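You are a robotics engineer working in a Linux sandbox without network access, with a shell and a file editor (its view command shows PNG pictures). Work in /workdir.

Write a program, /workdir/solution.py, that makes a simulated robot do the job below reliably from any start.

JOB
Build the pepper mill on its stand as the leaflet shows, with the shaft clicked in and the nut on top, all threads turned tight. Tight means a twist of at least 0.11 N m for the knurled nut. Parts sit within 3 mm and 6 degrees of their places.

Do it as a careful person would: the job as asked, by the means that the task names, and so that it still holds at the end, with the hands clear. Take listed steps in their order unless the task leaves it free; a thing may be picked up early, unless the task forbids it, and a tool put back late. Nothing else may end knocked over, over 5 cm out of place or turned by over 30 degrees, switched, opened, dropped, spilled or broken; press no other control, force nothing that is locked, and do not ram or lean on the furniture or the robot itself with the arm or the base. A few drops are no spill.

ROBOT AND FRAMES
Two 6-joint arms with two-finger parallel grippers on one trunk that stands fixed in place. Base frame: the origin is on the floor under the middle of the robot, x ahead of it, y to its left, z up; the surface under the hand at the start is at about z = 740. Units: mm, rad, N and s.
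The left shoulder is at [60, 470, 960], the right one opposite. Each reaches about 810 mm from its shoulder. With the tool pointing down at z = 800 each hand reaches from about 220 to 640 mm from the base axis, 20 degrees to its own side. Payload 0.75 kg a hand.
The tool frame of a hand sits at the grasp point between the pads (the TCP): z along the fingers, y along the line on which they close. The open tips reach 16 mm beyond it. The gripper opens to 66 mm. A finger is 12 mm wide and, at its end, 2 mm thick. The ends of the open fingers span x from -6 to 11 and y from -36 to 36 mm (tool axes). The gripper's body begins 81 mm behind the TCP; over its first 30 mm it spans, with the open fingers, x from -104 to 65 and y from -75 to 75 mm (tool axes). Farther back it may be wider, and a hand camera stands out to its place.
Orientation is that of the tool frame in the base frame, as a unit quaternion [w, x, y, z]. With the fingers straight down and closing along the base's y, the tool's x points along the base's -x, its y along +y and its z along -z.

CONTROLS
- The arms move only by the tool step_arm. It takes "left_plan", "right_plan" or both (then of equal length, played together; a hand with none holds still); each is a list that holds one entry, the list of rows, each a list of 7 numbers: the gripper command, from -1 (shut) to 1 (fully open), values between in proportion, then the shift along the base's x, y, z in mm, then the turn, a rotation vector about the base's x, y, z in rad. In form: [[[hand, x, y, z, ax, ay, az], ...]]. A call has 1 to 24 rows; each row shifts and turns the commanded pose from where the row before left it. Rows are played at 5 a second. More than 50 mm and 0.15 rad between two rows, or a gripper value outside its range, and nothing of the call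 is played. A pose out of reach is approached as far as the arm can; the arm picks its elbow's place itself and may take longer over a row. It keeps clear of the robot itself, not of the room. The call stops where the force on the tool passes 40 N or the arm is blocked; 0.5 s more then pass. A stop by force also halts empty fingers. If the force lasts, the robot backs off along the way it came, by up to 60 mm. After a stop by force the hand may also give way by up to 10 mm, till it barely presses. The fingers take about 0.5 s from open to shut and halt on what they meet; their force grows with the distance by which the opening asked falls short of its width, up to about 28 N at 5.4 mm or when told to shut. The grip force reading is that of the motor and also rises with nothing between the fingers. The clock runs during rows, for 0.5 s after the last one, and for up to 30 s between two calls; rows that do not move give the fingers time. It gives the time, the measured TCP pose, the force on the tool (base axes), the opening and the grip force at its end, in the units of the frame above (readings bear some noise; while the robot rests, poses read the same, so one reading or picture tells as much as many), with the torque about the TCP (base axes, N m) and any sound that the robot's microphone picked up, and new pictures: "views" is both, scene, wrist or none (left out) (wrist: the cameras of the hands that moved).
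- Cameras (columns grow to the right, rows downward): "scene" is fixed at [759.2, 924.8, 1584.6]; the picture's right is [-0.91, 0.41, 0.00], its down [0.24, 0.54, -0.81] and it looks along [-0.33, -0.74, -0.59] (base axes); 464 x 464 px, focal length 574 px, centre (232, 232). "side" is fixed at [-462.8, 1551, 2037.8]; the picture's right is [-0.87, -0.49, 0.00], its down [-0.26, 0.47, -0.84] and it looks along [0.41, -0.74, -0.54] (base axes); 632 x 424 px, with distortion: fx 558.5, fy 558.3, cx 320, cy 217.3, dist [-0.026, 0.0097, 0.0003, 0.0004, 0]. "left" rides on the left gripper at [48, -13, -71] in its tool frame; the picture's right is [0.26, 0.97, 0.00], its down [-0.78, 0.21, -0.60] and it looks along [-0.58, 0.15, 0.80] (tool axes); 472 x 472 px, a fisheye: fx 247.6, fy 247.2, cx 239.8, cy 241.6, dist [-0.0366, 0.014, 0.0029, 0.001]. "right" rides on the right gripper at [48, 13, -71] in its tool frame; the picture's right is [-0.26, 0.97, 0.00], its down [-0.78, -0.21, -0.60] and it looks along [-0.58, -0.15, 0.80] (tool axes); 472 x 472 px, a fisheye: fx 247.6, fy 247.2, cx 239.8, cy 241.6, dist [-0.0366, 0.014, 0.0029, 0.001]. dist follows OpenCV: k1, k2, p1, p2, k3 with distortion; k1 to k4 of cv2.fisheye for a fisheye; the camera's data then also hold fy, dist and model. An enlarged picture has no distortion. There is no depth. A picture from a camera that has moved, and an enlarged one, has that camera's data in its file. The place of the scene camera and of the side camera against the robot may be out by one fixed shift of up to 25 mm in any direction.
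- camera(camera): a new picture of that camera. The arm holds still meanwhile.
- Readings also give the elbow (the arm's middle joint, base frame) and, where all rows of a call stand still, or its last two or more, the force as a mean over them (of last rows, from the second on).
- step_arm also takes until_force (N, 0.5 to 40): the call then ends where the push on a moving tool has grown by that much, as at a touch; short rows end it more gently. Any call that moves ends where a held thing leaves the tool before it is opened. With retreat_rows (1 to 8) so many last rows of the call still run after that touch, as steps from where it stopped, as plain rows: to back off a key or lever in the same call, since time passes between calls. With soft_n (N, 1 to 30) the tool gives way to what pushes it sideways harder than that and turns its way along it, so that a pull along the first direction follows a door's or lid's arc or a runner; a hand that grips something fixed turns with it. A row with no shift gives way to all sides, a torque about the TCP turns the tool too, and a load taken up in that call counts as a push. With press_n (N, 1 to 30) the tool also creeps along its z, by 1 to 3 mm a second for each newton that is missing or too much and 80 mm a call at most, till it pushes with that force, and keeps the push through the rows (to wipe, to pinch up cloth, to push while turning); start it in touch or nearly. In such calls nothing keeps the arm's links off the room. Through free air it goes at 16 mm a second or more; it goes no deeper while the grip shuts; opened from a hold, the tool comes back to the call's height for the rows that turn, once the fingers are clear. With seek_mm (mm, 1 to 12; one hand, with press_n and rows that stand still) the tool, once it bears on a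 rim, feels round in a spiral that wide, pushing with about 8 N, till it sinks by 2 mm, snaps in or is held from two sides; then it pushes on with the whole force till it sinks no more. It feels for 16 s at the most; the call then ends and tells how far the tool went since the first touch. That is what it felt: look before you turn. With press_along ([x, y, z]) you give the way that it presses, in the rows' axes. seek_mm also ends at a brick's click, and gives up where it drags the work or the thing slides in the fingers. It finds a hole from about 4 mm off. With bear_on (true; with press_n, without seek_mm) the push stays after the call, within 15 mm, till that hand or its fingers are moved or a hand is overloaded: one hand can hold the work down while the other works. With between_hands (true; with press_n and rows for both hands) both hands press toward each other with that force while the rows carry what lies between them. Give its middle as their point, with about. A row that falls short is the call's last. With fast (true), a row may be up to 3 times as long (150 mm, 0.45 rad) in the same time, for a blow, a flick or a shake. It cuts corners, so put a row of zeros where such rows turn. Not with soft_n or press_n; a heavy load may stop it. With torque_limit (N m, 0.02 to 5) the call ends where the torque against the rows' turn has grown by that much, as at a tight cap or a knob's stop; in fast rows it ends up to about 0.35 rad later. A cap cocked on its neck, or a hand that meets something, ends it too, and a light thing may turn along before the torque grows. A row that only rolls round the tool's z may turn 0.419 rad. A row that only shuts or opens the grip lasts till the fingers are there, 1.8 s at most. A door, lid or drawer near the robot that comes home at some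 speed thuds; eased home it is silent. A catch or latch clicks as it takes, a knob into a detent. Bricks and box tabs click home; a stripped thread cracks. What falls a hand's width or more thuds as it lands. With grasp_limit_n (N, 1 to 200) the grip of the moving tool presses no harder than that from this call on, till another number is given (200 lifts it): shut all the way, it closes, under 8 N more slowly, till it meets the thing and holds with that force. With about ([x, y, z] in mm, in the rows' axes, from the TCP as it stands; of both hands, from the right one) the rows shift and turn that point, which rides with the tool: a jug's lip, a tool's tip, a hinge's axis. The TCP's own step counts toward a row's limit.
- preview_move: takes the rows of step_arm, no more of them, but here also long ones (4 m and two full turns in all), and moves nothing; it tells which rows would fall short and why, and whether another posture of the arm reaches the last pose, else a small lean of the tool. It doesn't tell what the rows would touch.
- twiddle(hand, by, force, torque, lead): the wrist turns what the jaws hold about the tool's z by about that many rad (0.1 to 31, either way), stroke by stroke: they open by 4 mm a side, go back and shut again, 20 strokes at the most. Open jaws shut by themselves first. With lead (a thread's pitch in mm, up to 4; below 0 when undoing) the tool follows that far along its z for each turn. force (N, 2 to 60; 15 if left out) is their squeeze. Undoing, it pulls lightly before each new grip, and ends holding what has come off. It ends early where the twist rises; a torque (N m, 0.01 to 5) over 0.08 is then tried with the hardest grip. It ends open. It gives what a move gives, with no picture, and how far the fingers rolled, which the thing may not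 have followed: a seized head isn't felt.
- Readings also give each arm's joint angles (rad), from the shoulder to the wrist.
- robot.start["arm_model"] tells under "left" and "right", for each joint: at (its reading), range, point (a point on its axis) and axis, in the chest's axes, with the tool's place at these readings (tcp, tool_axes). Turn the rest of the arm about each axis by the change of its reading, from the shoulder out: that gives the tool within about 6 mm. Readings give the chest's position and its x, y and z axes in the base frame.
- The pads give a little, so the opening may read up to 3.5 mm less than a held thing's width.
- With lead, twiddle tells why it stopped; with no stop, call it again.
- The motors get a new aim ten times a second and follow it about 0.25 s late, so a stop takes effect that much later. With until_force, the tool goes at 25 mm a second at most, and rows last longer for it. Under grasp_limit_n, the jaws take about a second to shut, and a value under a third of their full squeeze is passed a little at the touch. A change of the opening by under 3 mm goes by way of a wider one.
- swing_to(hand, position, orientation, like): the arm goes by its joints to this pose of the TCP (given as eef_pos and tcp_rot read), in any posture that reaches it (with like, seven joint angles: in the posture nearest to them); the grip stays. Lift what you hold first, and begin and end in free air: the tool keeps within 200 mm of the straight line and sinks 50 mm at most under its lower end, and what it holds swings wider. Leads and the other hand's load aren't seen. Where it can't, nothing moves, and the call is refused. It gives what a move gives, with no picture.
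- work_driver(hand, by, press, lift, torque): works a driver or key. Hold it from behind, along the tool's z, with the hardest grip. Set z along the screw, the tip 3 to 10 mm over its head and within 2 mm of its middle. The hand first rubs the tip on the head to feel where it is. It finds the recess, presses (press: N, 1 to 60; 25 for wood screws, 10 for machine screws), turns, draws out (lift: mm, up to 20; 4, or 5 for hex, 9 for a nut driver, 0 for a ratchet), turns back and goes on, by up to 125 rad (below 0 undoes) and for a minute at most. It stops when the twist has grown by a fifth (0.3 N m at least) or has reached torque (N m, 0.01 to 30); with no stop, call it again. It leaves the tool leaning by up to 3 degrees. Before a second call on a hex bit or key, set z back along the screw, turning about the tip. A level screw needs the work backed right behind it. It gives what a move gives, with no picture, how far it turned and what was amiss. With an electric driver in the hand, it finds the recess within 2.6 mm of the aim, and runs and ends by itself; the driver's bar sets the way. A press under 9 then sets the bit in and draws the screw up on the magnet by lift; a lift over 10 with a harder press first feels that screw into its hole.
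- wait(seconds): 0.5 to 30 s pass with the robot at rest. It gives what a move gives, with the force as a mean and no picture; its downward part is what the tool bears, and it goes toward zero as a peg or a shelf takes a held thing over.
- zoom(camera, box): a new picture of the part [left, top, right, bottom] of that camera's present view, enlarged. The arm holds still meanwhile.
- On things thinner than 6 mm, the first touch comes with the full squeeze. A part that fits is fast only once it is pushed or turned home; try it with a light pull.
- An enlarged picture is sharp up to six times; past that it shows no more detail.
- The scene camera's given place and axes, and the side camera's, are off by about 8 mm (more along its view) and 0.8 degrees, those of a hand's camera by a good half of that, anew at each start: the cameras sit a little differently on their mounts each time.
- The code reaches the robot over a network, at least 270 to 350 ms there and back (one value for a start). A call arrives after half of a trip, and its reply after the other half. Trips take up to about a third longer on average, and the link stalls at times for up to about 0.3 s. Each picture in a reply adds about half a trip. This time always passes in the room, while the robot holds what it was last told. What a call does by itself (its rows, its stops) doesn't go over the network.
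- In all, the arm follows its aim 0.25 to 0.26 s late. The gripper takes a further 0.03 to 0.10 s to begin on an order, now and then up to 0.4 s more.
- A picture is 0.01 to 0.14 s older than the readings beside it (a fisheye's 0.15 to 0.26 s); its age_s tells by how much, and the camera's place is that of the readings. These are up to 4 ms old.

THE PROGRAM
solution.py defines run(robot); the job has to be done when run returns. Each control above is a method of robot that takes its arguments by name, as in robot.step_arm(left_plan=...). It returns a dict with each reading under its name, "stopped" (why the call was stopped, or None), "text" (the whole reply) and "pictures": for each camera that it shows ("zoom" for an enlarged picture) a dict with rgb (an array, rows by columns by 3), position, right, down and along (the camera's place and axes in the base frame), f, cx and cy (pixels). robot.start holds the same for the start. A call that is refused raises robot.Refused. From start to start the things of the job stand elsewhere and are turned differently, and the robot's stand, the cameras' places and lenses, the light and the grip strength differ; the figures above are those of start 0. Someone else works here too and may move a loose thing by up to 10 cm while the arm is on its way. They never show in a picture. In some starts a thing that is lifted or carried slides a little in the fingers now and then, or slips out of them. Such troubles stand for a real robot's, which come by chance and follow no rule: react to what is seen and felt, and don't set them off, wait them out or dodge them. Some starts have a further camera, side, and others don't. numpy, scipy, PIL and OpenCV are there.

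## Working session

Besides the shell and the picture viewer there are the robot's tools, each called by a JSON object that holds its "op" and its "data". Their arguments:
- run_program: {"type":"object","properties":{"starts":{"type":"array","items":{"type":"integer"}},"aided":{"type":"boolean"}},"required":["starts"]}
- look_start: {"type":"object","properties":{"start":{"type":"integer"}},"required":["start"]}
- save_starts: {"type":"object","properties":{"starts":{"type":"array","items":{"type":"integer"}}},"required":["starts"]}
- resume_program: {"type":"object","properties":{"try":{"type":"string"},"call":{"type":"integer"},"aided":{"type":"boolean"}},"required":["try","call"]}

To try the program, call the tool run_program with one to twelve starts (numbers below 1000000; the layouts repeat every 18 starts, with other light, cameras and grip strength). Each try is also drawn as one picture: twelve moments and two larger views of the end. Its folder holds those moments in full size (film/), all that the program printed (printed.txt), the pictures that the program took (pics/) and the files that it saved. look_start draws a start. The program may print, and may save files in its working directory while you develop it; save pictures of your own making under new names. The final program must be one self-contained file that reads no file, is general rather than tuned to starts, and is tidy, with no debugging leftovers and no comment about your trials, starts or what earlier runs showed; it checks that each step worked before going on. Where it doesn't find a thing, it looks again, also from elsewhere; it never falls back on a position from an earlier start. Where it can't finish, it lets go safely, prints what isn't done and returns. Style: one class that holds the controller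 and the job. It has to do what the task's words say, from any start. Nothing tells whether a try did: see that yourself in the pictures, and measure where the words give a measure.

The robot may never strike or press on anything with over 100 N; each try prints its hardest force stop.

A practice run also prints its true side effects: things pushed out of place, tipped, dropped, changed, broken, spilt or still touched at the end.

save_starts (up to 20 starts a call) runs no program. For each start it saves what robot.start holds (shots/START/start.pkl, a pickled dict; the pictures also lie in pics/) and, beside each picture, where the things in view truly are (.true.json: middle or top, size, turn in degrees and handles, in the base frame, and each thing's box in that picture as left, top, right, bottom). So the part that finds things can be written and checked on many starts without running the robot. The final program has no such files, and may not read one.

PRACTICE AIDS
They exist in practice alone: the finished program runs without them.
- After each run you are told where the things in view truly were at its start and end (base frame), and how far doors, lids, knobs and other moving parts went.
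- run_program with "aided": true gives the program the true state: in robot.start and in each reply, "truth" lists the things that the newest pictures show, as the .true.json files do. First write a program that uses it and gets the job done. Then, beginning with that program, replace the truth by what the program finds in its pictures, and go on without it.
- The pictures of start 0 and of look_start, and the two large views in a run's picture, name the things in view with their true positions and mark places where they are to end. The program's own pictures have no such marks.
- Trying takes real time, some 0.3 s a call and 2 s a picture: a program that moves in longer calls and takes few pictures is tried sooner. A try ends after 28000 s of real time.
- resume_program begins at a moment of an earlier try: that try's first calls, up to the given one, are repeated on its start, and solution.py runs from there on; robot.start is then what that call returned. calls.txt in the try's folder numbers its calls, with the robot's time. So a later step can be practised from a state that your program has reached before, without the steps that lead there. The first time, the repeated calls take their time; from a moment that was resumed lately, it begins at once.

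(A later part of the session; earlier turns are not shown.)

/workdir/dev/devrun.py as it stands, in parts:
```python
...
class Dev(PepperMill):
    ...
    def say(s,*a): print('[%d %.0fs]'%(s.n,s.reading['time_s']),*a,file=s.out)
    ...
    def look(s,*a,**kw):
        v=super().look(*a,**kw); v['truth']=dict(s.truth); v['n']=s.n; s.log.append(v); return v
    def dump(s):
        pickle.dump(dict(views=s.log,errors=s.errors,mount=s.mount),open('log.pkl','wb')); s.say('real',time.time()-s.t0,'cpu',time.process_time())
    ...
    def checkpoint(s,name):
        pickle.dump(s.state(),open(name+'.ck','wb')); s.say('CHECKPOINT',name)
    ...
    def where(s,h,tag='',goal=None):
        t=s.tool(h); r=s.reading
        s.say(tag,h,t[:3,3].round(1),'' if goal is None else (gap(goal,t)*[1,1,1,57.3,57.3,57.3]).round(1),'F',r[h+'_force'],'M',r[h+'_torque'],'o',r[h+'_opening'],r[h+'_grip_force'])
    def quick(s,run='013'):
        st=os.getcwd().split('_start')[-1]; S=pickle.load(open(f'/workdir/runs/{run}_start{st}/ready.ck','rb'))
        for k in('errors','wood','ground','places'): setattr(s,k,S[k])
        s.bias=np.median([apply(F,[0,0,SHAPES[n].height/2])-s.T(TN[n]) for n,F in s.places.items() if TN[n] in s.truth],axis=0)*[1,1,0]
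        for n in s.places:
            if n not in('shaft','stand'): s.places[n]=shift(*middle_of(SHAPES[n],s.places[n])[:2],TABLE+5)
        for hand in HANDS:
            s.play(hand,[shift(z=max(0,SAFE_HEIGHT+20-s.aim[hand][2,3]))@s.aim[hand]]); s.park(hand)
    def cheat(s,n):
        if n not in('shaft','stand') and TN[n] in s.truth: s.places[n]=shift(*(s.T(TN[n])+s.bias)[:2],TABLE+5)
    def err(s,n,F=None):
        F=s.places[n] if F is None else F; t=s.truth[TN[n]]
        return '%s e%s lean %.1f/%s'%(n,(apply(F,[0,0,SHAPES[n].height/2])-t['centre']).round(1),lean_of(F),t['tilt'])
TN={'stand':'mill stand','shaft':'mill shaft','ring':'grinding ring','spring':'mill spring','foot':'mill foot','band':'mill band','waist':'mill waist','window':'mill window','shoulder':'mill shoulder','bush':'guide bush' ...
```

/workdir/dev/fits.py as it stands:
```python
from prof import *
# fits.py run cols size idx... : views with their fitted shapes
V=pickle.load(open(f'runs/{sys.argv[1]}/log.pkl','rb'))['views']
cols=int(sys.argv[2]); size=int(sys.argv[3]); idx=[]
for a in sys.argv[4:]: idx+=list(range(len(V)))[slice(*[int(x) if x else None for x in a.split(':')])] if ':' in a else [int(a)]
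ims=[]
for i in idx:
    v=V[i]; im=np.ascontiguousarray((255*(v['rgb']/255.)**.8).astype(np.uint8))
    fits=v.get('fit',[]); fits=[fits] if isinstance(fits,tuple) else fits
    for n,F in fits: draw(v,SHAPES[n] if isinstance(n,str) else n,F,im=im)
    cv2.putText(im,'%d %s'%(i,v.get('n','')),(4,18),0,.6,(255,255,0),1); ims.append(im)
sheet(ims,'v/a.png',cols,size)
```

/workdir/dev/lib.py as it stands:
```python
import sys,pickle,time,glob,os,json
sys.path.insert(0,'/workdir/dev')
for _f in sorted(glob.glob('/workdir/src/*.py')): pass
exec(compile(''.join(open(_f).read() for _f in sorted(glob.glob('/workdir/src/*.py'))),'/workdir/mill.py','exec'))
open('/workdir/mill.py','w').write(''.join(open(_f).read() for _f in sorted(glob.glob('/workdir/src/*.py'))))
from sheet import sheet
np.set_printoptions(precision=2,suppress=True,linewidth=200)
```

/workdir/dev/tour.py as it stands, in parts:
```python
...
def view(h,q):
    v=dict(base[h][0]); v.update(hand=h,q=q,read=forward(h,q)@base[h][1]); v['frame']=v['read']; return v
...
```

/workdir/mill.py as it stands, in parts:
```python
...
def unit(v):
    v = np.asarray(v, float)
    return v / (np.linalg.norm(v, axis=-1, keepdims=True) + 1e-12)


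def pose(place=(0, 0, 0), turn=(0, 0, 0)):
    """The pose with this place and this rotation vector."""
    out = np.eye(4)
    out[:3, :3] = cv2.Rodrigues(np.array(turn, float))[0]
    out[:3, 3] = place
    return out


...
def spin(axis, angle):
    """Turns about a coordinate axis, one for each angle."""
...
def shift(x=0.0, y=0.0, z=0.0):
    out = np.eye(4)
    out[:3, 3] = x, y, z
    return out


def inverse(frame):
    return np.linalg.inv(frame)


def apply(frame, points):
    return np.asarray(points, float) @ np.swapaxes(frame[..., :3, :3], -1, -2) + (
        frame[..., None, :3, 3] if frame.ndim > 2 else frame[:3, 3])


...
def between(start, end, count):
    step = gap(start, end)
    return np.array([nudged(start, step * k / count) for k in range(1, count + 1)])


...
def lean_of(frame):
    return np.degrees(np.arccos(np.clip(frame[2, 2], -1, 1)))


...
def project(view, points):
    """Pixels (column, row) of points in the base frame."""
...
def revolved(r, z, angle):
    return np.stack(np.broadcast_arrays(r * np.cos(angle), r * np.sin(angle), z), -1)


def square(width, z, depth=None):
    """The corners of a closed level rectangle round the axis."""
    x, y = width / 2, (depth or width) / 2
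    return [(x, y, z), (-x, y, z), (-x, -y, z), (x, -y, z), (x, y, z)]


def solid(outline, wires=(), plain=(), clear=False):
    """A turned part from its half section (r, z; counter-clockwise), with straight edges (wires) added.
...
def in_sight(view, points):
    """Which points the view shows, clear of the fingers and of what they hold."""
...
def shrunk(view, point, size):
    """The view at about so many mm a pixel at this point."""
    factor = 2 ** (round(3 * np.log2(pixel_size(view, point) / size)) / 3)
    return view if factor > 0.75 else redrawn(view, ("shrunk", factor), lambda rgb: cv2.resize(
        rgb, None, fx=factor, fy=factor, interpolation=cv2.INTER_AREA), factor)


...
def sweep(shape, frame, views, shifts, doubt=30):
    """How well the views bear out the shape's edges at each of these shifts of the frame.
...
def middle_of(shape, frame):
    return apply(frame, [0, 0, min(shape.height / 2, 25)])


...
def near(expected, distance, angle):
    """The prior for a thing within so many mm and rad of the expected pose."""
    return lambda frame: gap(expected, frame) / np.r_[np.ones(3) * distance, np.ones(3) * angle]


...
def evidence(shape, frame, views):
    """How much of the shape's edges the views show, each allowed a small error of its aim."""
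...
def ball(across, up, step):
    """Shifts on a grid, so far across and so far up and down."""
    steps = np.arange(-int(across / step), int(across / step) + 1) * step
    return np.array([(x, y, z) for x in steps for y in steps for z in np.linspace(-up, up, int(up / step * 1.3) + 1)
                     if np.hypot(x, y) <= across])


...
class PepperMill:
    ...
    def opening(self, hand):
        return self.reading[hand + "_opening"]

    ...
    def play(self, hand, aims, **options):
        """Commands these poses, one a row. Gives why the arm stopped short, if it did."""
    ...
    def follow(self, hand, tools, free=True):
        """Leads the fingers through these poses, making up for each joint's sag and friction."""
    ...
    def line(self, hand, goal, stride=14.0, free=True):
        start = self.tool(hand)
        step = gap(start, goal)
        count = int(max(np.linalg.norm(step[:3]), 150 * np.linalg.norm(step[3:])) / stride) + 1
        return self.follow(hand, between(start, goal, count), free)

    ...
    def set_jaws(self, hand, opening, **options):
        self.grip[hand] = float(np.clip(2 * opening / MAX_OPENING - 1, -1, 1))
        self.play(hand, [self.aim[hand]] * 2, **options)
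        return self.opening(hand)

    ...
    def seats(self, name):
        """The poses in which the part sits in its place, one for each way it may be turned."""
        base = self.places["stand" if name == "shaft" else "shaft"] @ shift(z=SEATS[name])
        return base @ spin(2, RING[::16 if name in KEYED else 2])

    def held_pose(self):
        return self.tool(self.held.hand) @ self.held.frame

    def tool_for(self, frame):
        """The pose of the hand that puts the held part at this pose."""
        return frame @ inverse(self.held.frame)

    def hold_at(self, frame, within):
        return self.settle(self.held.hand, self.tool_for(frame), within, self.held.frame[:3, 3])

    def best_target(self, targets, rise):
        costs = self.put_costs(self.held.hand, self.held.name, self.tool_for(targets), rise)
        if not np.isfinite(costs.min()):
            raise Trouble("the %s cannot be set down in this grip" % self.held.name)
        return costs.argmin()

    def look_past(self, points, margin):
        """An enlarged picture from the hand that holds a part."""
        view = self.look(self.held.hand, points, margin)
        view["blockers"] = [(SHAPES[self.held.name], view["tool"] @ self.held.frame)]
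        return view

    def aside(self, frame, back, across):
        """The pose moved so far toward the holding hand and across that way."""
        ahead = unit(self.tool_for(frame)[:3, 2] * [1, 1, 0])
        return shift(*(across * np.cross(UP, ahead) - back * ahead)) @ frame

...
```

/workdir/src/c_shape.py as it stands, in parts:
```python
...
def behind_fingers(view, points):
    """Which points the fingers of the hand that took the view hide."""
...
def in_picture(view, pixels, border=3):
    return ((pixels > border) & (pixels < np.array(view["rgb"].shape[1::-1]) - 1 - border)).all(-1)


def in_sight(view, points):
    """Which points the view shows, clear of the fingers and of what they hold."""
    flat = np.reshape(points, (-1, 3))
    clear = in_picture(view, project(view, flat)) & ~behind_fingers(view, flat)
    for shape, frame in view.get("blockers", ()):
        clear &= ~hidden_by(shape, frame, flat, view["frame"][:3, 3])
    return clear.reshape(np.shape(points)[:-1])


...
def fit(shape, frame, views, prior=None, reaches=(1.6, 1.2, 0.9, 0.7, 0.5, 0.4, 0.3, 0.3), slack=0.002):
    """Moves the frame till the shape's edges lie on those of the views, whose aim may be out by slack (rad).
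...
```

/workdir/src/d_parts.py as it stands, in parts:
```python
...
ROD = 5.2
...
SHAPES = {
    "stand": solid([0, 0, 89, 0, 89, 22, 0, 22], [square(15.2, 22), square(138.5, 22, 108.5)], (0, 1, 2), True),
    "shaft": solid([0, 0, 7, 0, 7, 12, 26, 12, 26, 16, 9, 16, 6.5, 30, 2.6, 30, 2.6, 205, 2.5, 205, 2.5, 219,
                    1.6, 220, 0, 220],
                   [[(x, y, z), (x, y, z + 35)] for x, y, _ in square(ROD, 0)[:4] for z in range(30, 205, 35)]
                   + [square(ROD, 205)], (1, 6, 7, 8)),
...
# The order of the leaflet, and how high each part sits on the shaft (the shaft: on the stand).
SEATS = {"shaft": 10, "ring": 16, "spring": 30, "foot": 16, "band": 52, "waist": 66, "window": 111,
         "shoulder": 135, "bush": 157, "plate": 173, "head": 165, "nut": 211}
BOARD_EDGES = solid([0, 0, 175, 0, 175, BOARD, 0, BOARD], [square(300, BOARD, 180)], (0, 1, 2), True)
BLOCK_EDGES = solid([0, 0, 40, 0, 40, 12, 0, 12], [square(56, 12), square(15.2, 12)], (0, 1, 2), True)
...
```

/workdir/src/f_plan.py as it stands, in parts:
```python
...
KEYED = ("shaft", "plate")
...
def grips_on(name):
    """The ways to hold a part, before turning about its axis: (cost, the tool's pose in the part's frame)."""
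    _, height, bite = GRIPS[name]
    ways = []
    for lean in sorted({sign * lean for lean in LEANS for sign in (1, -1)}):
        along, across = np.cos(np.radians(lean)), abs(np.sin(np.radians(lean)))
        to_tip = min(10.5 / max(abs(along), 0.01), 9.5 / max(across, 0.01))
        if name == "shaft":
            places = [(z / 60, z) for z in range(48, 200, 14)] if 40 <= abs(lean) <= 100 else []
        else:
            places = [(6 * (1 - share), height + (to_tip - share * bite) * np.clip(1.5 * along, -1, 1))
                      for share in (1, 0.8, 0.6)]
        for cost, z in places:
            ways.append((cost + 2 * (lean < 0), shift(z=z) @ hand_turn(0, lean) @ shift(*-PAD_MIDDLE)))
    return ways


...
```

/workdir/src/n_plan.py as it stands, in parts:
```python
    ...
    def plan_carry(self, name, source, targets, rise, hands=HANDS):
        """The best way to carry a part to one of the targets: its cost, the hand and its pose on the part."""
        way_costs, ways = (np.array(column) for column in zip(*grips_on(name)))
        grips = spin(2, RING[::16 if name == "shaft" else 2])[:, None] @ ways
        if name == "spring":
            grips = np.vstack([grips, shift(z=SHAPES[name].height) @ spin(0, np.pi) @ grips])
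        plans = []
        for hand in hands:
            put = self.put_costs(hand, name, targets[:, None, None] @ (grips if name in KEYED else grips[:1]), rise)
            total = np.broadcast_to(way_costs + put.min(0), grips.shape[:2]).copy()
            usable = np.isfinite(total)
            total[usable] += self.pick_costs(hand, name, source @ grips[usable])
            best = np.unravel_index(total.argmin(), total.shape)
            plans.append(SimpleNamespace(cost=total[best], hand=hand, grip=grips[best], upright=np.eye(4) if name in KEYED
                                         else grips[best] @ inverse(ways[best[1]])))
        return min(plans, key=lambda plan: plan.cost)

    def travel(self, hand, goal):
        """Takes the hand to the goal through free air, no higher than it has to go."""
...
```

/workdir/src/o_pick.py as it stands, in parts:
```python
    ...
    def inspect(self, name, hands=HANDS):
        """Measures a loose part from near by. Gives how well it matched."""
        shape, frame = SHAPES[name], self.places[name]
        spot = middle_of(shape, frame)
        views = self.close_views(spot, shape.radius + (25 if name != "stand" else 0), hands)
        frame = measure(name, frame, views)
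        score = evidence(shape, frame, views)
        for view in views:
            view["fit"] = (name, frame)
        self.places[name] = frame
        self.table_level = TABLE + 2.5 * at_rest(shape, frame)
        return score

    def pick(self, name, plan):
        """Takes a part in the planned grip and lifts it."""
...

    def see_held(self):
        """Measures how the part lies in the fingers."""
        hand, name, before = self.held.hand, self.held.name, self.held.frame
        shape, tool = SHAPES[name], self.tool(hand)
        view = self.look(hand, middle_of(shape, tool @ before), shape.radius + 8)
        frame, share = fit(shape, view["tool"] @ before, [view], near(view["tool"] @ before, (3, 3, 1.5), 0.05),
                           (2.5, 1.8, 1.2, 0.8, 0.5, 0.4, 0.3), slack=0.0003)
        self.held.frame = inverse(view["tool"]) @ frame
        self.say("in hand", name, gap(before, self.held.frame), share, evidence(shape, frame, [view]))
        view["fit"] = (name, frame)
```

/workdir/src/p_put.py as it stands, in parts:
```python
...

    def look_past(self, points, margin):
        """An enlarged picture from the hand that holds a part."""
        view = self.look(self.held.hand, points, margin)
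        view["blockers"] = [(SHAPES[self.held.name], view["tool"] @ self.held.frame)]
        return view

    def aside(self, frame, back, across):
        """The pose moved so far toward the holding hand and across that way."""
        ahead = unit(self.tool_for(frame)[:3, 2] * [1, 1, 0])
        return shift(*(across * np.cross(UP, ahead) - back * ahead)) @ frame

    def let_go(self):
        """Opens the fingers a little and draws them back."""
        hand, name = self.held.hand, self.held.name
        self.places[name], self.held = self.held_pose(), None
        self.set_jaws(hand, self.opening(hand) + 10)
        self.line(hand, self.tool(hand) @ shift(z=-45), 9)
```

View /workdir/v/a.png

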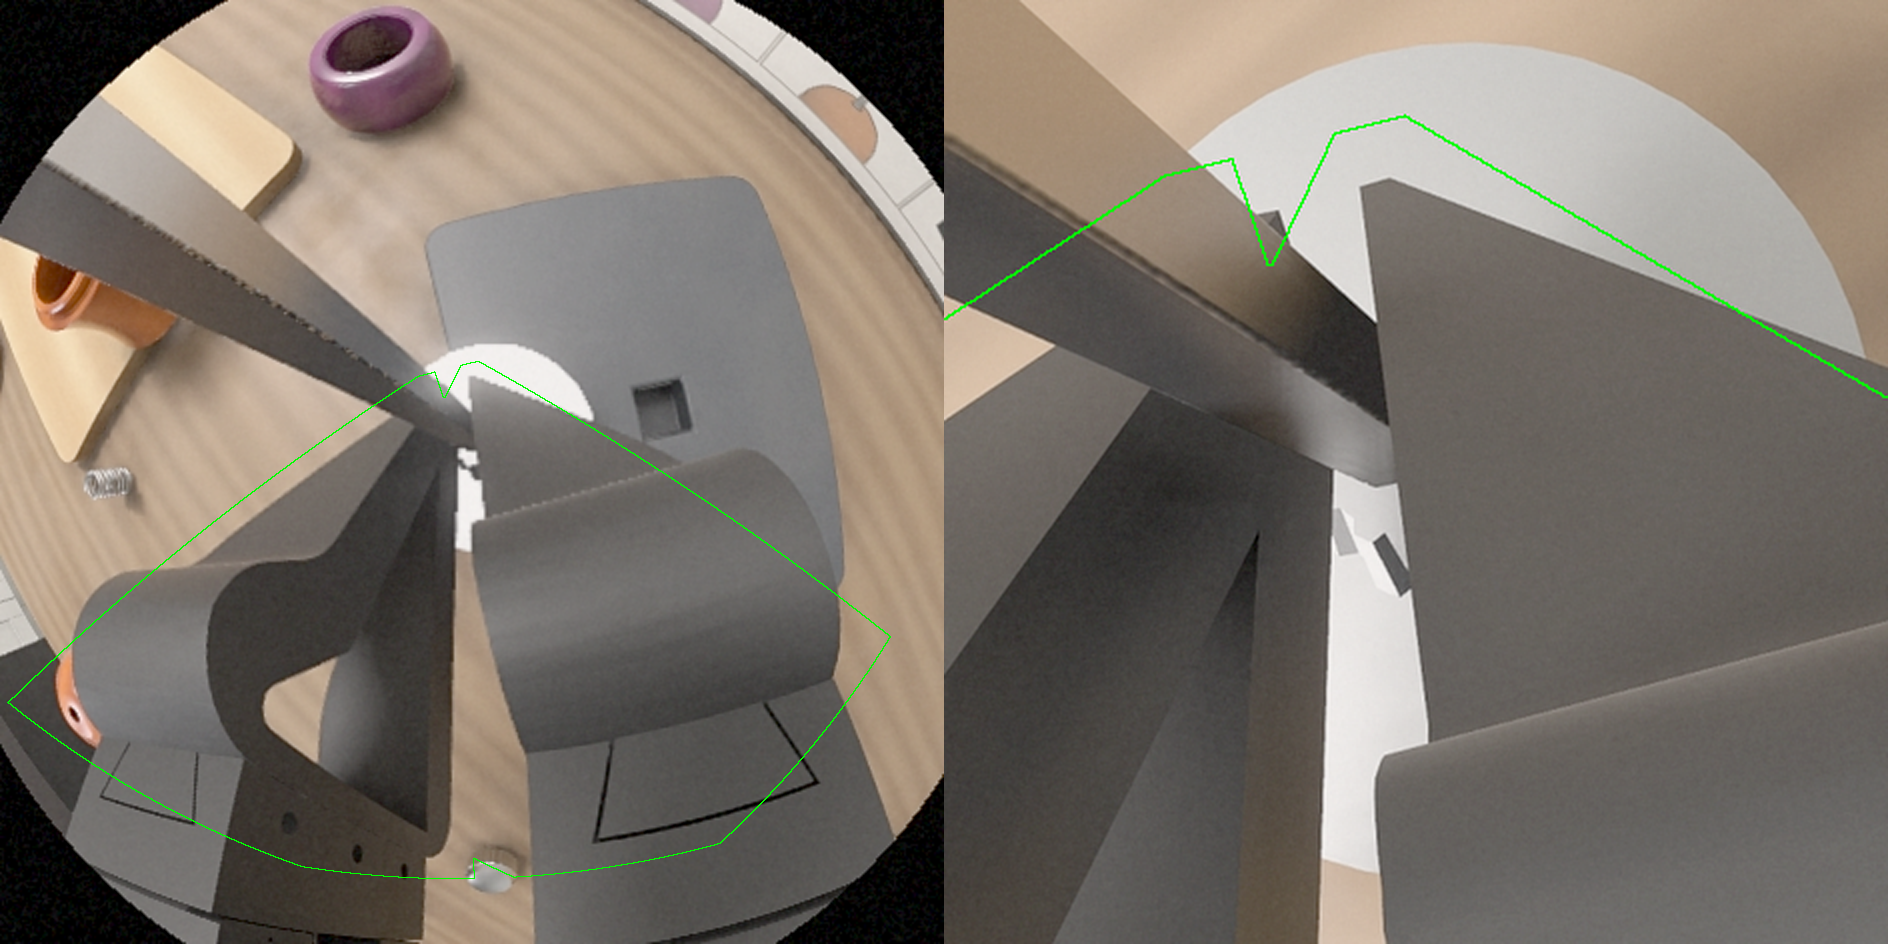

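```bash
cd /workdir && python3 - <<'E'
import re
p='src/c_shape.py'; s=open(p).read()
s=s.replace("""    clear = in_picture(view, project(view, flat)) & ~behind_fingers(view, flat)
""","""    clear = in_picture(view, project(view, flat)) & ~behind_fingers(view, flat)
    clear &= np.linalg.norm(flat - view["frame"][:3, 3], axis=1) > 45
""")
open(p,'w').write(s)
p='src/o_pick.py'; s=open(p).read()
s=s.replace("near(view[\"tool\"] @ before, (3, 3, 1.5), 0.05)","near(view[\"tool\"] @ before, (1.5, 1.5, 0.7), 0.008)")
s=s.replace("""        view["fit"] = (name, frame)

""","""        view["fit"] = (name, frame)

""")
s=s.replace("""        self.say("in hand", name, gap(before, self.held.frame), share, evidence(shape, frame, [view]))
""","""        self.say("in hand", name, gap(before, self.held.frame) * [1, 1, 1, 57, 57, 57], share, evidence(shape, frame, [view]))
        view["before"] = before
""")
open(p,'w').write(s)
p='src/n_plan.py'; s=open(p).read()
s=s.replace("""            usable = np.isfinite(total)
            total[usable] +=""","""            usable = np.isfinite(total)
            if usable.any():
                total[usable] +=""")
open(p,'w').write(s)
E
cat > solution.py <<'E'
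import sys; sys.path.insert(0,'/workdir/dev')
from devrun import *
import traceback
def run(robot):
    st=os.getcwd().split('_start')[-1]
    d=Dev(robot,f'/workdir/runs/015_start{st}/seen.ck')
    try:
        targets=d.seats('shaft')
        plan=d.plan_carry('shaft',d.places['shaft'],targets,40)
        d.pick('shaft',plan)
        d.see_held()
        d.checkpoint('held')
        k=d.best_target(targets,40); seat=targets[k]; h=plan.hand
        d.travel(h,d.tool_for(d.aside(shift(z=30)@seat,0,45)))
        st=d.places['stand']
        v=d.look_past([apply(st,[0,0,22]),d.held_pose()[:3,3]],35)
        st2,share=fit(SHAPES['stand'],st,[v],near(st,(2,2,.5),np.array([.003,.003,.02])),(2.5,1.8,1.2,.8,.5,.4,.3),slack=.0003)
        d.say('stand moved',gap(st,st2),share); d.places['stand']=st2
        v['fit']=[('stand',st2),('shaft',d.held_pose())]
        d.say(d.truth['mill shaft'], d.held_pose())
        seat=d.seats('shaft')[k]
        d.line(h,d.tool_for(shift(z=20)@seat),8)
        d.say(d.hold_at(shift(z=15)@seat,.4)); d.where(h,'above',d.tool_for(seat)); d.look(h); d.say(d.truth['mill shaft'])
        d.checkpoint('over')
        for z in (10,6,3,0,-3,-6):
            d.line(h,d.tool_for(shift(z=z)@seat),2,False); d.where(h,'z %d'%z,d.tool_for(seat)); d.say(d.truth['mill shaft'])
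        d.look(h)
        d.checkpoint('down')
        for k in range(6):
            if d.play(h,between(d.aim[h],shift(z=-4)@d.aim[h],3)): break
            d.where(h,'push',d.tool_for(seat)); d.say(d.truth['mill shaft'])
        d.look(h); d.say(d.truth['mill shaft'])
    except Exception: d.say(traceback.format_exc())
    finally: d.dump()
E
sed -n 18,22p runs/015_start0/calls.txt
```

```text
18 25.3 s swing_to
19 26.8 s swing_to
20 27.1 s zoom
21 31.0 s swing_to
22 33.0 s swing_to
```

{"op": "resume_program", "data": {"try": "015_start0", "call": 20, "aided": true}}

```text
start 0: the program ran to its end; ended at 77 s after 37 calls; force stops 1, the hardest at 40 N; side effects: pm shaft is still touched; picture: runs/016_start0/film.png
truly, at the start (base frame, mm): mill stand middle [557.0, -150.0, 751.0], turned -121.0 degrees; grinding ring middle [462.0, -639.0, 747.0], turned -92.0 degrees; mill spring middle [388.0, -18.0, 751.0], turned 174.0 degrees; mill foot middle [568.0, 283.0, 766.0], turned -135.0 degrees; mill band middle [322.0, 145.0, 749.0], turned 23.0 degrees; mill waist middle [460.0, 26.0, 775.0], turned -86.0 degrees; mill window middle [353.0, 288.0, 762.0], turned -141.0 degrees; mill shoulder middle [589.0, 14.0, 755.0], turned 65.0 degrees; guide bush middle [325.0, -235.0, 748.0], turned 147.0 degrees; drive plate middle [493.0, -422.0, 756.0], turned -123.0 degrees; mill head middle [308.0, -79.0, 763.0], turned -95.0 degrees; mill shaft middle [554.0, -305.0, 850.0], turned 153.0 degrees; knurled nut middle [390.0, -253.0, 749.0], turned 12.0 degrees; mill body board middle [455.0, 160.0, 745.0], turned -90.0 degrees; mill works board middle [448.0, -470.0, 751.0], turned -83.0 degrees
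truly, at the end (base frame, mm): mill stand middle [557.0, -150.0, 751.0], turned -121.0 degrees; grinding ring middle [462.0, -639.0, 747.0], turned -92.0 degrees; mill spring middle [388.0, -18.0, 751.0], turned 174.0 degrees; mill foot middle [568.0, 283.0, 766.0], turned -135.0 degrees; mill band middle [322.0, 145.0, 749.0], turned 23.0 degrees; mill waist middle [460.0, 26.0, 775.0], turned -86.0 degrees; mill window middle [353.0, 288.0, 762.0], turned -141.0 degrees; mill shoulder middle [589.0, 14.0, 755.0], turned 65.0 degrees; guide bush middle [325.0, -235.0, 748.0], turned 147.0 degrees; drive plate middle [493.0, -422.0, 756.0], turned -123.0 degrees; mill head middle [308.0, -79.0, 763.0], turned -95.0 degrees; mill shaft middle [557.0, -150.0, 862.0], turned 149.0 degrees; knurled nut middle [390.0, -253.0, 749.0], turned 12.0 degrees; pepper mill leaflet middle [795.0, -130.0, 873.0], turned -93.0 degrees; mill body board middle [455.0, 160.0, 745.0], turned -90.0 degrees; mill works board middle [448.0, -470.0, 751.0], turned -83.0 degrees
```

```bash
cd /workdir && cat runs/016_start0/log.txt | cut -c1-260; rm -f v/a.png; python3 dev/fits.py 016_start0 3 500 0:
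```

```text
[23 31s] pick shaft moved [-0.1  -0.44  0.29  0.    0.02  0.22] 0.46861531820641944
[28 39s] at grip right [ 555.6 -300.5  789.8] [ 0.3 -0.7 -1.  -0.1  0.1 -0. ] F [10.6, 5.2, -5.7] M [0.21, 0.0, 0.13] o 29.9 0.0
[29 40s] shut right [ 555.1 -300.5  790.4] [-0.3 -0.7 -0.4 -0.2 -0.  -0.1] F [9.0, 4.4, -0.4] M [0.19, 0.0, 0.19] o 4.4 27.9
[30 42s] lifted right [ 554.3 -301.3  832.4]  F [-1.5, -2.3, -6.5] M [0.15, -0.1, 0.19] o 4.4 28.6
[31 42s] in hand shaft [ 1.12  1.88 -0.31 -0.56  0.75 -0.59] 0.9305709632998224 0.2878661363021187
[31 42s] CHECKPOINT held
[34 46s] stand moved [ 0.21 -0.37 -0.75  0.   -0.   -0.01] 0.7697707065829706
[34 46s] {'name': 'mill shaft', 'centre': [577.0, -111.0, 885.0], 'size': [52.0, 52.0, 220.0], 'yaw': 149.0, 'tilt': 0, 'foot_top_z': [775.0, 996.0]} [[   0.86    0.51    0.01  582.95]
 [  -0.51    0.86    0.01 -109.09]
 [  -0.     -0.01    1.    775.81]
 [   0.      0.      0.      1.  ]]
[42 57s] False
[42 57s] above right [ 558.6 -143.3  816.3] [ 0.7  0.5 15.9  0.2 -0.1 -0.2] F [11.8, 11.8, -6.9] M [0.1, -0.12, 0.21] o 4.4 27.8
[43 57s] {'name': 'mill shaft', 'centre': [556.0, -149.0, 877.0], 'size': [52.0, 52.0, 220.0], 'yaw': 149.0, 'tilt': 1, 'foot_top_z': [766.0, 988.0]}
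[43 57s] CHECKPOINT over
[44 59s] z 10 right [ 557.8 -143.6  811.1] [-0.1  0.2 10.6  0.1  0.3 -0.1] F [-2.5, -2.0, 4.9] M [-0.11, 0.19, -0.17] o 4.4 27.7
[44 59s] {'name': 'mill shaft', 'centre': [556.0, -149.0, 871.0], 'size': [52.0, 52.0, 220.0], 'yaw': 149.0, 'tilt': 1, 'foot_top_z': [761.0, 982.0]}
[45 60s] z 6 right [ 557.5 -144.3  806.3] [-0.3 -0.5  5.9 -0.1  0.2  0.1] F [-2.5, -2.9, 3.0] M [-0.17, 0.07, -0.17] o 4.4 28.0
[45 60s] {'name': 'mill shaft', 'centre': [556.0, -149.0, 867.0], 'size': [52.0, 52.0, 220.0], 'yaw': 149.0, 'tilt': 1, 'foot_top_z': [756.0, 977.0]}
[46 62s] z 3 right [ 558.2 -143.6  802.9] [ 0.4  0.1  2.5 -0.4  0.1  0. ] F [-13.2, -13.8, 4.3] M [0.23, 0.08, 0.1] o 4.4 28.1
[46 62s] {'name': 'mill shaft', 'centre': [556.0, -149.0, 863.0], 'size': [52.0, 52.0, 220.0], 'yaw': 149.0, 'tilt': 1, 'foot_top_z': [753.0, 974.0]}
[47 63s] z 0 right [ 558.5 -143.7  802.6] [ 0.6 -0.   2.2 -0.3  0.1  0.1] F [10.5, 10.5, -0.6] M [-0.16, 0.22, -0.19] o 4.4 28.4
[47 63s] {'name': 'mill shaft', 'centre': [557.0, -149.0, 863.0], 'size': [52.0, 52.0, 220.0], 'yaw': 149.0, 'tilt': 1, 'foot_top_z': [753.0, 974.0]}
[48 65s] step_arm ['heard: snap']
[48 65s] z -3 right [ 558.3 -144.2  801.7] [ 0.5 -0.4  1.3 -0.5  0.  -0. ] F [-12.2, -11.2, 8.2] M [0.2, -0.01, 0.19] o 4.4 27.5
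[48 65s] {'name': 'mill shaft', 'centre': [557.0, -150.0, 862.0], 'size': [52.0, 52.0, 220.0], 'yaw': 149.0, 'tilt': 0, 'foot_top_z': [752.0, 972.0]}
[49 67s] z -6 right [ 558.4 -144.2  801.6] [ 0.5 -0.4  1.2 -0.5 -0.1 -0.1] F [-8.3, -7.6, 10.5] M [0.05, 0.15, -0.04] o 4.4 27.4
[49 67s] {'name': 'mill shaft', 'centre': [557.0, -150.0, 862.0], 'size': [52.0, 52.0, 220.0], 'yaw': 149.0, 'tilt': 0, 'foot_top_z': [752.0, 972.0]}
[50 67s] CHECKPOINT down
[51 69s] push right [ 558.5 -144.2  801.6] [ 0.6 -0.5  1.2 -0.5 -0.3 -0.2] F [-14.9, -10.6, 14.5] M [0.16, 0.15, 0.1] o 4.4 27.8
[51 69s] {'name': 'mill shaft', 'centre': [557.0, -150.0, 862.0], 'size': [52.0, 52.0, 220.0], 'yaw': 149.0, 'tilt': 0, 'foot_top_z': [752.0, 972.0]}
[52 70s] push right [ 558.7 -144.1  801.5] [ 0.8 -0.4  1.1 -0.4 -0.5 -0.3] F [-15.6, -11.4, 17.5] M [0.17, 0.06, 0.17] o 4.4 28.2
[52 70s] {'name': 'mill shaft', 'centre': [557.0, -150.0, 862.0], 'size': [52.0, 52.0, 220.0], 'yaw': 149.0, 'tilt': 0, 'foot_top_z': [752.0, 972.0]}
[53 72s] push right [ 558.8 -144.1  801.4] [ 0.9 -0.4  0.9 -0.5 -0.8 -0.4] F [-14.6, -7.8, 20.3] M [-0.15, 0.18, -0.16] o 4.4 27.9
[53 72s] {'name': 'mill shaft', 'centre': [557.0, -150.0, 862.0], 'size': [52.0, 52.0, 220.0], 'yaw': 149.0, 'tilt': 0, 'foot_top_z': [752.0, 972.0]}
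[54 73s] push right [ 560.3 -145.1  796.2] [ 2.4 -1.4 -4.2 -0.6 -0.9 -0.2] F [-14.0, -10.8, 18.7] M [-0.24, 0.17, -0.29] o 4.4 27.7
[54 73s] {'name': 'mill shaft', 'centre': [557.0, -150.0, 862.0], 'size': [52.0, 52.0, 220.0], 'yaw': 149.0, 'tilt': 0, 'foot_top_z': [752.0, 972.0]}
[55 74s] push right [ 560.7 -145.3  795.1] [ 2.8 -1.6 -5.3 -0.7 -1.  -0.4] F [-21.7, -16.7, 20.9] M [-0.08, 0.13, -0.08] o 4.1 27.8
[55 74s] {'name': 'mill shaft', 'centre': [557.0, -150.0, 862.0], 'size': [52.0, 52.0, 220.0], 'yaw': 149.0, 'tilt': 0, 'foot_top_z': [752.0, 972.0]}
[56 76s] STOPPED step_arm stopped in row 3 (right hand): the force on the tool passed its limit at 40 N (the readings are from after the stop); the commanded pose is now the measured one
[56 76s] step_arm ['stops so far: 1, the hardest at 40 N', 'stopped in row 3 (right hand): the force on the tool passed its limit at 40 N (the readings are from after the stop); the commanded pose is now the measured one']
[57 76s] {'name': 'mill shaft', 'centre': [557.0, -150.0, 862.0], 'size': [52.0, 52.0, 220.0], 'yaw': 149.0, 'tilt': 0, 'foot_top_z': [752.0, 972.0]}
[57 76s] real 84.27161860466003 cpu 1.082129213
```

View /workdir/v/a.png

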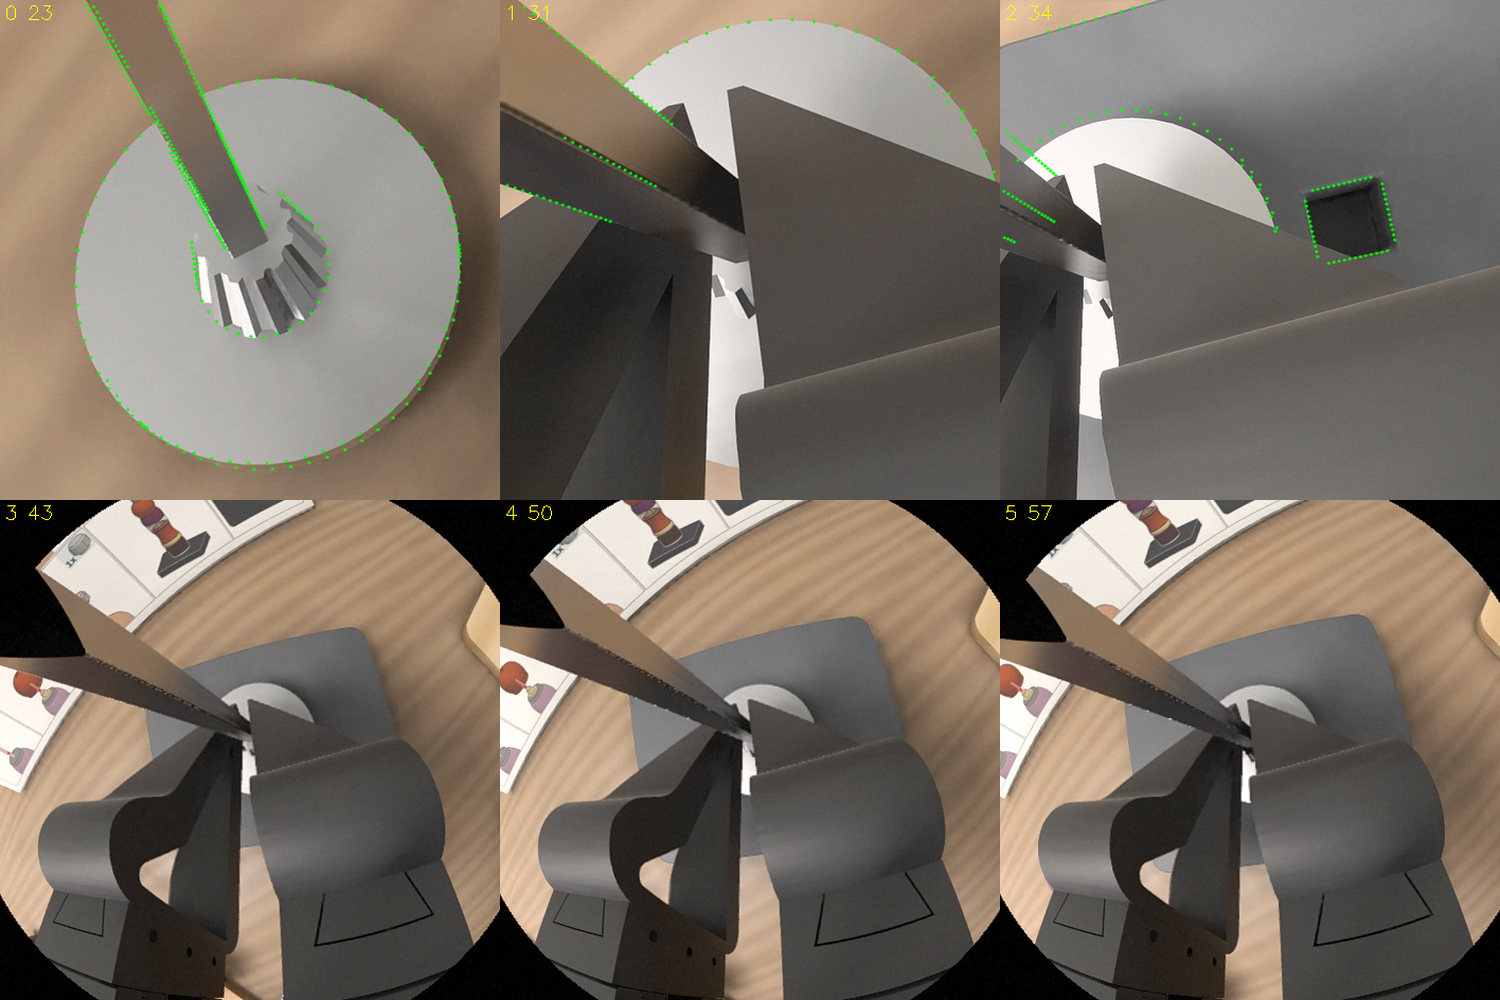

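```bash
cd /workdir && python3 - <<'E'
p='src/d_parts.py'; s=open(p).read()
s=s.replace('SEATS = {"shaft": 10,','SEATS = {"shaft": 12,')
s=s.replace('''BOARD_EDGES =''','''TIP = solid([0, 185, 2.6, 185, 2.6, 205, 2.5, 205, 2.5, 219, 1.6, 220, 0, 220],
            [[(x, y, 185), (x, y, 205)] for x, y, _ in square(ROD, 0)[:4]] + [square(ROD, 205)], (0, 1, 2))
BOARD_EDGES =''')
open(p,'w').write(s)
p='src/f_plan.py'; s=open(p).read()
s=s.replace("if 40 <= abs(lean) <= 100 else []","if 54 <= abs(lean) <= 100 else []")
open(p,'w').write(s)
p='src/o_pick.py'; s=open(p).read()
s=s[:s.index("    def see_held(self):")]+'''    def fit_held(self, view):
        """Measures how the part lies in the fingers. Gives how well it matched."""
        name, before = self.held.name, view["tool"] @ self.held.frame
        shape = SHAPES[name]
        frame, share = fit(shape, before, [view], near(before, (1.5, 1.5, 0.7), 0.012),
                           (2.5, 1.8, 1.2, 0.8, 0.5, 0.4, 0.3), slack=0.0003)
        self.say("in hand", name, gap(before, frame) * [1, 1, 1, 57, 57, 57], "%.2f %.2f" % (share, evidence(shape, frame, [view])))
        view["before"] = before
        view["fit"] = [(name, frame)]
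        self.held.frame = inverse(view["tool"]) @ frame
        return share

    def see_held(self):
        shape = SHAPES[self.held.name]
        return self.fit_held(self.look(self.held.hand, middle_of(shape, self.held_pose()), shape.radius + 8))
'''
open(p,'w').write(s)
p='src/p_put.py'; s=open(p).read()
s=s[:s.index("    def look_past(")]+'''    def aside(self, frame, back, across):
        """The pose moved so far toward the holding hand and across that way."""
        ahead = unit(self.tool_for(frame)[:3, 2] * [1, 1, 0])
        return shift(*(across * np.cross(UP, ahead) - back * ahead)) @ frame

    def lookout(self, frame, across, points):
        """The nearest pose beside this one at which the held part hides none of the points."""
        hand = self.held.hand
        for back in range(0, 120, 5):
            spot = self.aside(frame, back, across)
            tool = self.tool_for(spot)
            view = dict(self.lens[hand], tool=tool, frame=tool @ self.eye(hand), opening=self.opening(hand),
                        blockers=[(SHAPES[self.held.name], spot)])
            covered = np.hypot(back, across) < SHAPES[self.held.name].radius + 6
            if in_sight(view, points).all() and not covered:
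                break
        return spot

    def sight(self, hover, shape, base, height, radius):
        """Looks past the held part at the shape's top from two sides, and corrects where the mill stands."""
        hand, views = self.held.hand, []
        rim = apply(self.places[base], revolved(radius, height, RING[::8]))
        for across in (1.5 * radius + 8, -1.5 * radius - 8):
            tool = self.tool_for(self.lookout(hover, across, rim))
            if views:
                self.line(hand, tool)
            else:
                self.travel(hand, tool)
                self.see_held()
            views.append(self.look(hand, rim, 6))
            views[-1]["blockers"] = [(SHAPES[self.held.name], views[-1]["tool"] @ self.held.frame)]
        before = self.places[base]
        shifts = ball(5, 3, 0.4)
        frame = shift(*shifts[sweep(shape, before, [shrunk(v, rim[0], 0.25) for v in views], shifts).argmax()]) @ before
        frame, share = fit(shape, frame, views, near(before, 5, np.array([0.0005, 0.0005, 0.01])),
                           (0.8, 0.6, 0.4, 0.3, 0.2, 0.2), slack=0.0005)
        self.say("sight", gap(before, frame) * [1, 1, 1, 57, 57, 57], "%.2f %.2f" % (share, evidence(shape, frame, views)))
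        for view in views:
            view["fit"] = [(shape, frame)]
        for name in ["stand"] + self.built:
            self.places[name] = frame @ inverse(before) @ self.places[name]

    def over(self, seat):
        """How high the held part is above this pose."""
        return self.held_pose()[2, 3] - seat[2, 3]

    def stir(self, goal, radius, twist=0.0):
        """Leads the part round the goal on a spiral that widens and closes again."""
        share = np.linspace(0, 1, 23)
        spiral = revolved(radius * np.minimum(1.6 * np.sin(np.pi * share), 1), 0, 5 * np.pi * share)
        poses = [shift(*spot) @ goal @ spin(2, twist * np.sin(2 * np.pi * k)) for spot, k in zip(spiral, share)]
        self.follow(self.held.hand, self.tool_for(np.array(poses)), False)

    def lower(self, seat, height, stride, twist=0.0):
        """Lowers the part to this height over its seat, and works it round where it catches."""
        goal = shift(z=height) @ seat
        self.line(self.held.hand, self.tool_for(goal), stride, False)
        self.report("lower %.0f" % height, seat)
        for radius in (1.5, 3, 4.5):
            if self.over(goal) < 2.5:
                break
            self.stir(goal, radius, twist)
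            self.report("stirred", seat)
        return self.over(goal) < 2.5

    def let_go(self):
        """Opens the fingers a little and draws them back."""
        hand, name = self.held.hand, self.held.name
        self.line(hand, self.tool(hand), free=False)
        self.places[name], self.held = self.held_pose(), None
        self.set_jaws(hand, self.opening(hand) + 10)
        self.line(hand, self.tool(hand) @ shift(z=-45), 9)

    def set_shaft(self):
        hand = self.held.hand
        way = self.best_target(self.seats("shaft"), 40)
        self.sight(shift(z=30) @ self.seats("shaft")[way], SHAPES["stand"], "stand", 22, 16)
        seat = self.seats("shaft")[way]
        self.line(hand, self.tool_for(shift(z=18) @ seat), 8)
        self.hold_at(shift(z=13) @ seat, 0.6)
        self.lower(seat, 3, 2, 0.06)
        for depth in (5, 10, 15):
            self.line(hand, self.tool_for(shift(z=-depth) @ seat), 2, False)
            self.report("press", seat)
            if "snap" in self.reading["text"]:
                break
        self.let_go()
        self.places["shaft"] = seat

    def thread(self, name):
        hand, shaft = self.held.hand, SHAPES["shaft"]
        rise = shaft.height - SEATS[name]
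        way = self.best_target(self.seats(name), rise + 10)
        self.sight(shift(z=rise + 10) @ self.seats(name)[way], TIP, "shaft", shaft.height, 7)
        seat = self.seats(name)[way]
        self.line(hand, self.tool_for(shift(z=rise + 8) @ seat), 8)
        self.hold_at(shift(z=rise + 3) @ seat, 0.5)
        self.report("above", seat)
        self.lower(seat, rise - 6, 2)
        self.lower(seat, rise - 12, 2)
        self.lower(seat, rise - 21, 2, 0.08 * (name in KEYED))
        self.lower(seat, 12, 10)
        self.hold_at(shift(z=8) @ seat, 0.8)
        self.line(hand, self.tool_for(shift(z=-4) @ seat), 2, False)
        self.report("down", seat)
        self.stir(shift(z=-4) @ seat, 3)
        self.report("home", seat)
        self.let_go()
'''
open(p,'w').write(s)
p='dev/devrun.py'; s=open(p).read()
s=s.replace("    def quick(s","""    def report(s,tag,seat):
        n=s.held.name; h=s.held.hand; t=s.truth.get(TN[n]); sh=s.truth.get('mill shaft'); tr=''
        if t: tr='true %s tilt %s yaw %s'%(np.array(t['centre'])-[0,0,SHAPES[n].height/2]-(np.array(s.truth['mill stand']['centre'])+[0,0,1+(0 if n=='shaft' else SEATS[n])]),t['tilt'],t['yaw'])
        s.say(tag,n,(gap(seat,s.held_pose())*[1,1,1,57.3,57.3,57.3]).round(1),'F',s.reading[h+'_force'],'o',s.reading[h+'_opening'],tr)
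    def quick(s""")
open(p,'w').write(s)
E
cat > solution.py <<'E'
import sys; sys.path.insert(0,'/workdir/dev')
from devrun import *
import traceback
def run(robot):
    d=Dev(robot)
    try:
        d.quick()
        d.inspect('stand')
        for n in list(SEATS)[:-1]:
            d.cheat(n); s=d.inspect(n); d.say('=====',d.err(n),'score %.2f'%s)
            rise=40 if n=='shaft' else 230-SEATS[n]
            plan=d.plan_carry(n,d.places[n],d.seats(n),rise)
            d.say('plan %.1f'%plan.cost,plan.hand,plan.grip[:3,3],'lean %.0f'%(180-lean_of(plan.grip)))
            if not np.isfinite(plan.cost): break
            d.pick(n,plan); d.see_held()
            d.checkpoint('held_'+n)
            d.set_shaft() if n=='shaft' else d.thread(n)
            d.built.append(n)
            v=d.look(plan.hand,middle_of(SHAPES[n],d.places[n]),40); v['fit']=[(n,d.places[n])]
            d.say('left',[(k,d.truth[TN[k]]['centre'],d.truth[TN[k]]['tilt']) for k in ['stand']+d.built[-2:]])
            d.checkpoint('put_'+n)
    except Exception: d.say(traceback.format_exc())
    finally: d.dump()
E
```

```text
(no output)
```

{"op": "run_program", "data": {"starts": [9,16], "aided": true}}

```text
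start 9: the program ran to its end; ended at 197 s after 72 calls; force stops 0; side effects: pm shaft is still touched; picture: runs/017_start9/film.png
truly, at the start (base frame, mm): mill stand middle [356.0, -65.0, 751.0], turned -178.0 degrees; grinding ring middle [317.0, -310.0, 747.0], turned 126.0 degrees; mill spring middle [427.0, -538.0, 751.0], turned 179.0 degrees; mill foot middle [501.0, 439.0, 760.0], turned -165.0 degrees; mill band middle [306.0, 141.0, 749.0], turned 5.0 degrees; mill waist middle [389.0, 98.0, 772.0], turned 144.0 degrees; mill window middle [594.0, 165.0, 754.0], turned 160.0 degrees; mill shoulder middle [589.0, 299.0, 755.0], turned 78.0 degrees; guide bush middle [563.0, -151.0, 748.0], turned -64.0 degrees; drive plate middle [465.0, -201.0, 756.0], turned 174.0 degrees; mill head middle [593.0, 56.0, 763.0], turned -134.0 degrees; mill shaft middle [587.0, -365.0, 850.0], turned -128.0 degrees; knurled nut middle [392.0, 30.0, 749.0], turned -152.0 degrees; mill body board middle [455.0, 260.0, 745.0], turned -90.0 degrees; mill works board middle [430.0, -347.0, 751.0], turned -92.0 degrees
truly, at the end (base frame, mm): mill stand middle [356.0, -65.0, 751.0], turned -178.0 degrees; grinding ring middle [317.0, -310.0, 747.0], turned 126.0 degrees; mill spring middle [427.0, -538.0, 751.0], turned 179.0 degrees; mill foot middle [501.0, 439.0, 760.0], turned -165.0 degrees; mill band middle [306.0, 141.0, 749.0], turned 5.0 degrees; mill waist middle [389.0, 98.0, 772.0], turned 144.0 degrees; mill window middle [594.0, 165.0, 754.0], turned 160.0 degrees; mill shoulder middle [589.0, 299.0, 755.0], turned 78.0 degrees; guide bush middle [563.0, -151.0, 748.0], turned -64.0 degrees; drive plate middle [465.0, -201.0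, 756.0], turned 174.0 degrees; mill head middle [593.0, 56.0, 763.0], turned -134.0 degrees; mill shaft middle [182.0, -140.0, 822.0], turned -78.0 degrees; knurled nut middle [392.0, 30.0, 749.0], turned -152.0 degrees; mill body board middle [455.0, 260.0, 745.0], turned -90.0 degrees

start 16: the program ran to its end; ended at 50 s after 34 calls; force stops 0; side effects: pm shaft is still touched; picture: runs/017_start16/film.png
truly, at the start (base frame, mm): mill stand middle [368.0, 14.0, 751.0], turned 3.0 degrees; grinding ring middle [327.0, -141.0, 747.0], turned 155.0 degrees; mill spring middle [401.0, -143.0, 751.0], turned -105.0 degrees; mill foot middle [580.0, 216.0, 760.0], turned 16.0 degrees; mill band middle [597.0, 61.0, 749.0], turned -145.0 degrees; mill waist middle [593.0, -75.0, 765.0], turned 115.0 degrees; mill window middle [488.0, 400.0, 764.0], turned 28.0 degrees; mill shoulder middle [444.0, 251.0, 765.0], turned 67.0 degrees; guide bush middle [572.0, -522.0, 748.0], turned 6.0 degrees; drive plate middle [513.0, -296.0, 753.0], turned -134.0 degrees; mill head middle [324.0, 233.0, 763.0], turned -109.0 degrees; mill shaft middle [316.0, -482.0, 860.0], turned -160.0 degrees; knurled nut middle [439.0, -242.0, 759.0], turned 24.0 degrees; mill body board middle [455.0, 260.0, 745.0], turned -90.0 degrees; mill works board middle [396.0, -374.0, 751.0], turned -103.0 degrees
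truly, at the end (base frame, mm): mill stand middle [368.0, 14.0, 751.0], turned 3.0 degrees; grinding ring middle [327.0, -141.0, 747.0], turned 155.0 degrees; mill spring middle [401.0, -143.0, 751.0], turned -105.0 degrees; mill foot middle [580.0, 216.0, 760.0], turned 16.0 degrees; mill band middle [597.0, 61.0, 749.0], turned -145.0 degrees; mill waist middle [593.0, -75.0, 765.0], turned 115.0 degrees; mill window middle [488.0, 400.0, 764.0], turned 28.0 degrees; mill shoulder middle [444.0, 251.0, 765.0], turned 67.0 degrees; guide bush middle [572.0, -522.0, 748.0], turned 6.0 degrees; drive plate middle [513.0, -296.0, 753.0], turned -134.0 degrees; mill head middle [324.0, 233.0, 763.0], turned -109.0 degrees; mill shaft middle [429.0, -204.0, 896.0], turned 23.0 degrees; knurled nut middle [439.0, -242.0, 759.0], turned 24.0 degrees; mill works board middle [396.0, -374.0, 751.0], turned -103.0 degrees; pepper mill leaflet middle [765.0, -47.0, 873.0], turned -86.0 degrees; mill body board middle [455.0, 260.0, 745.0], turned -90.0 degrees
```

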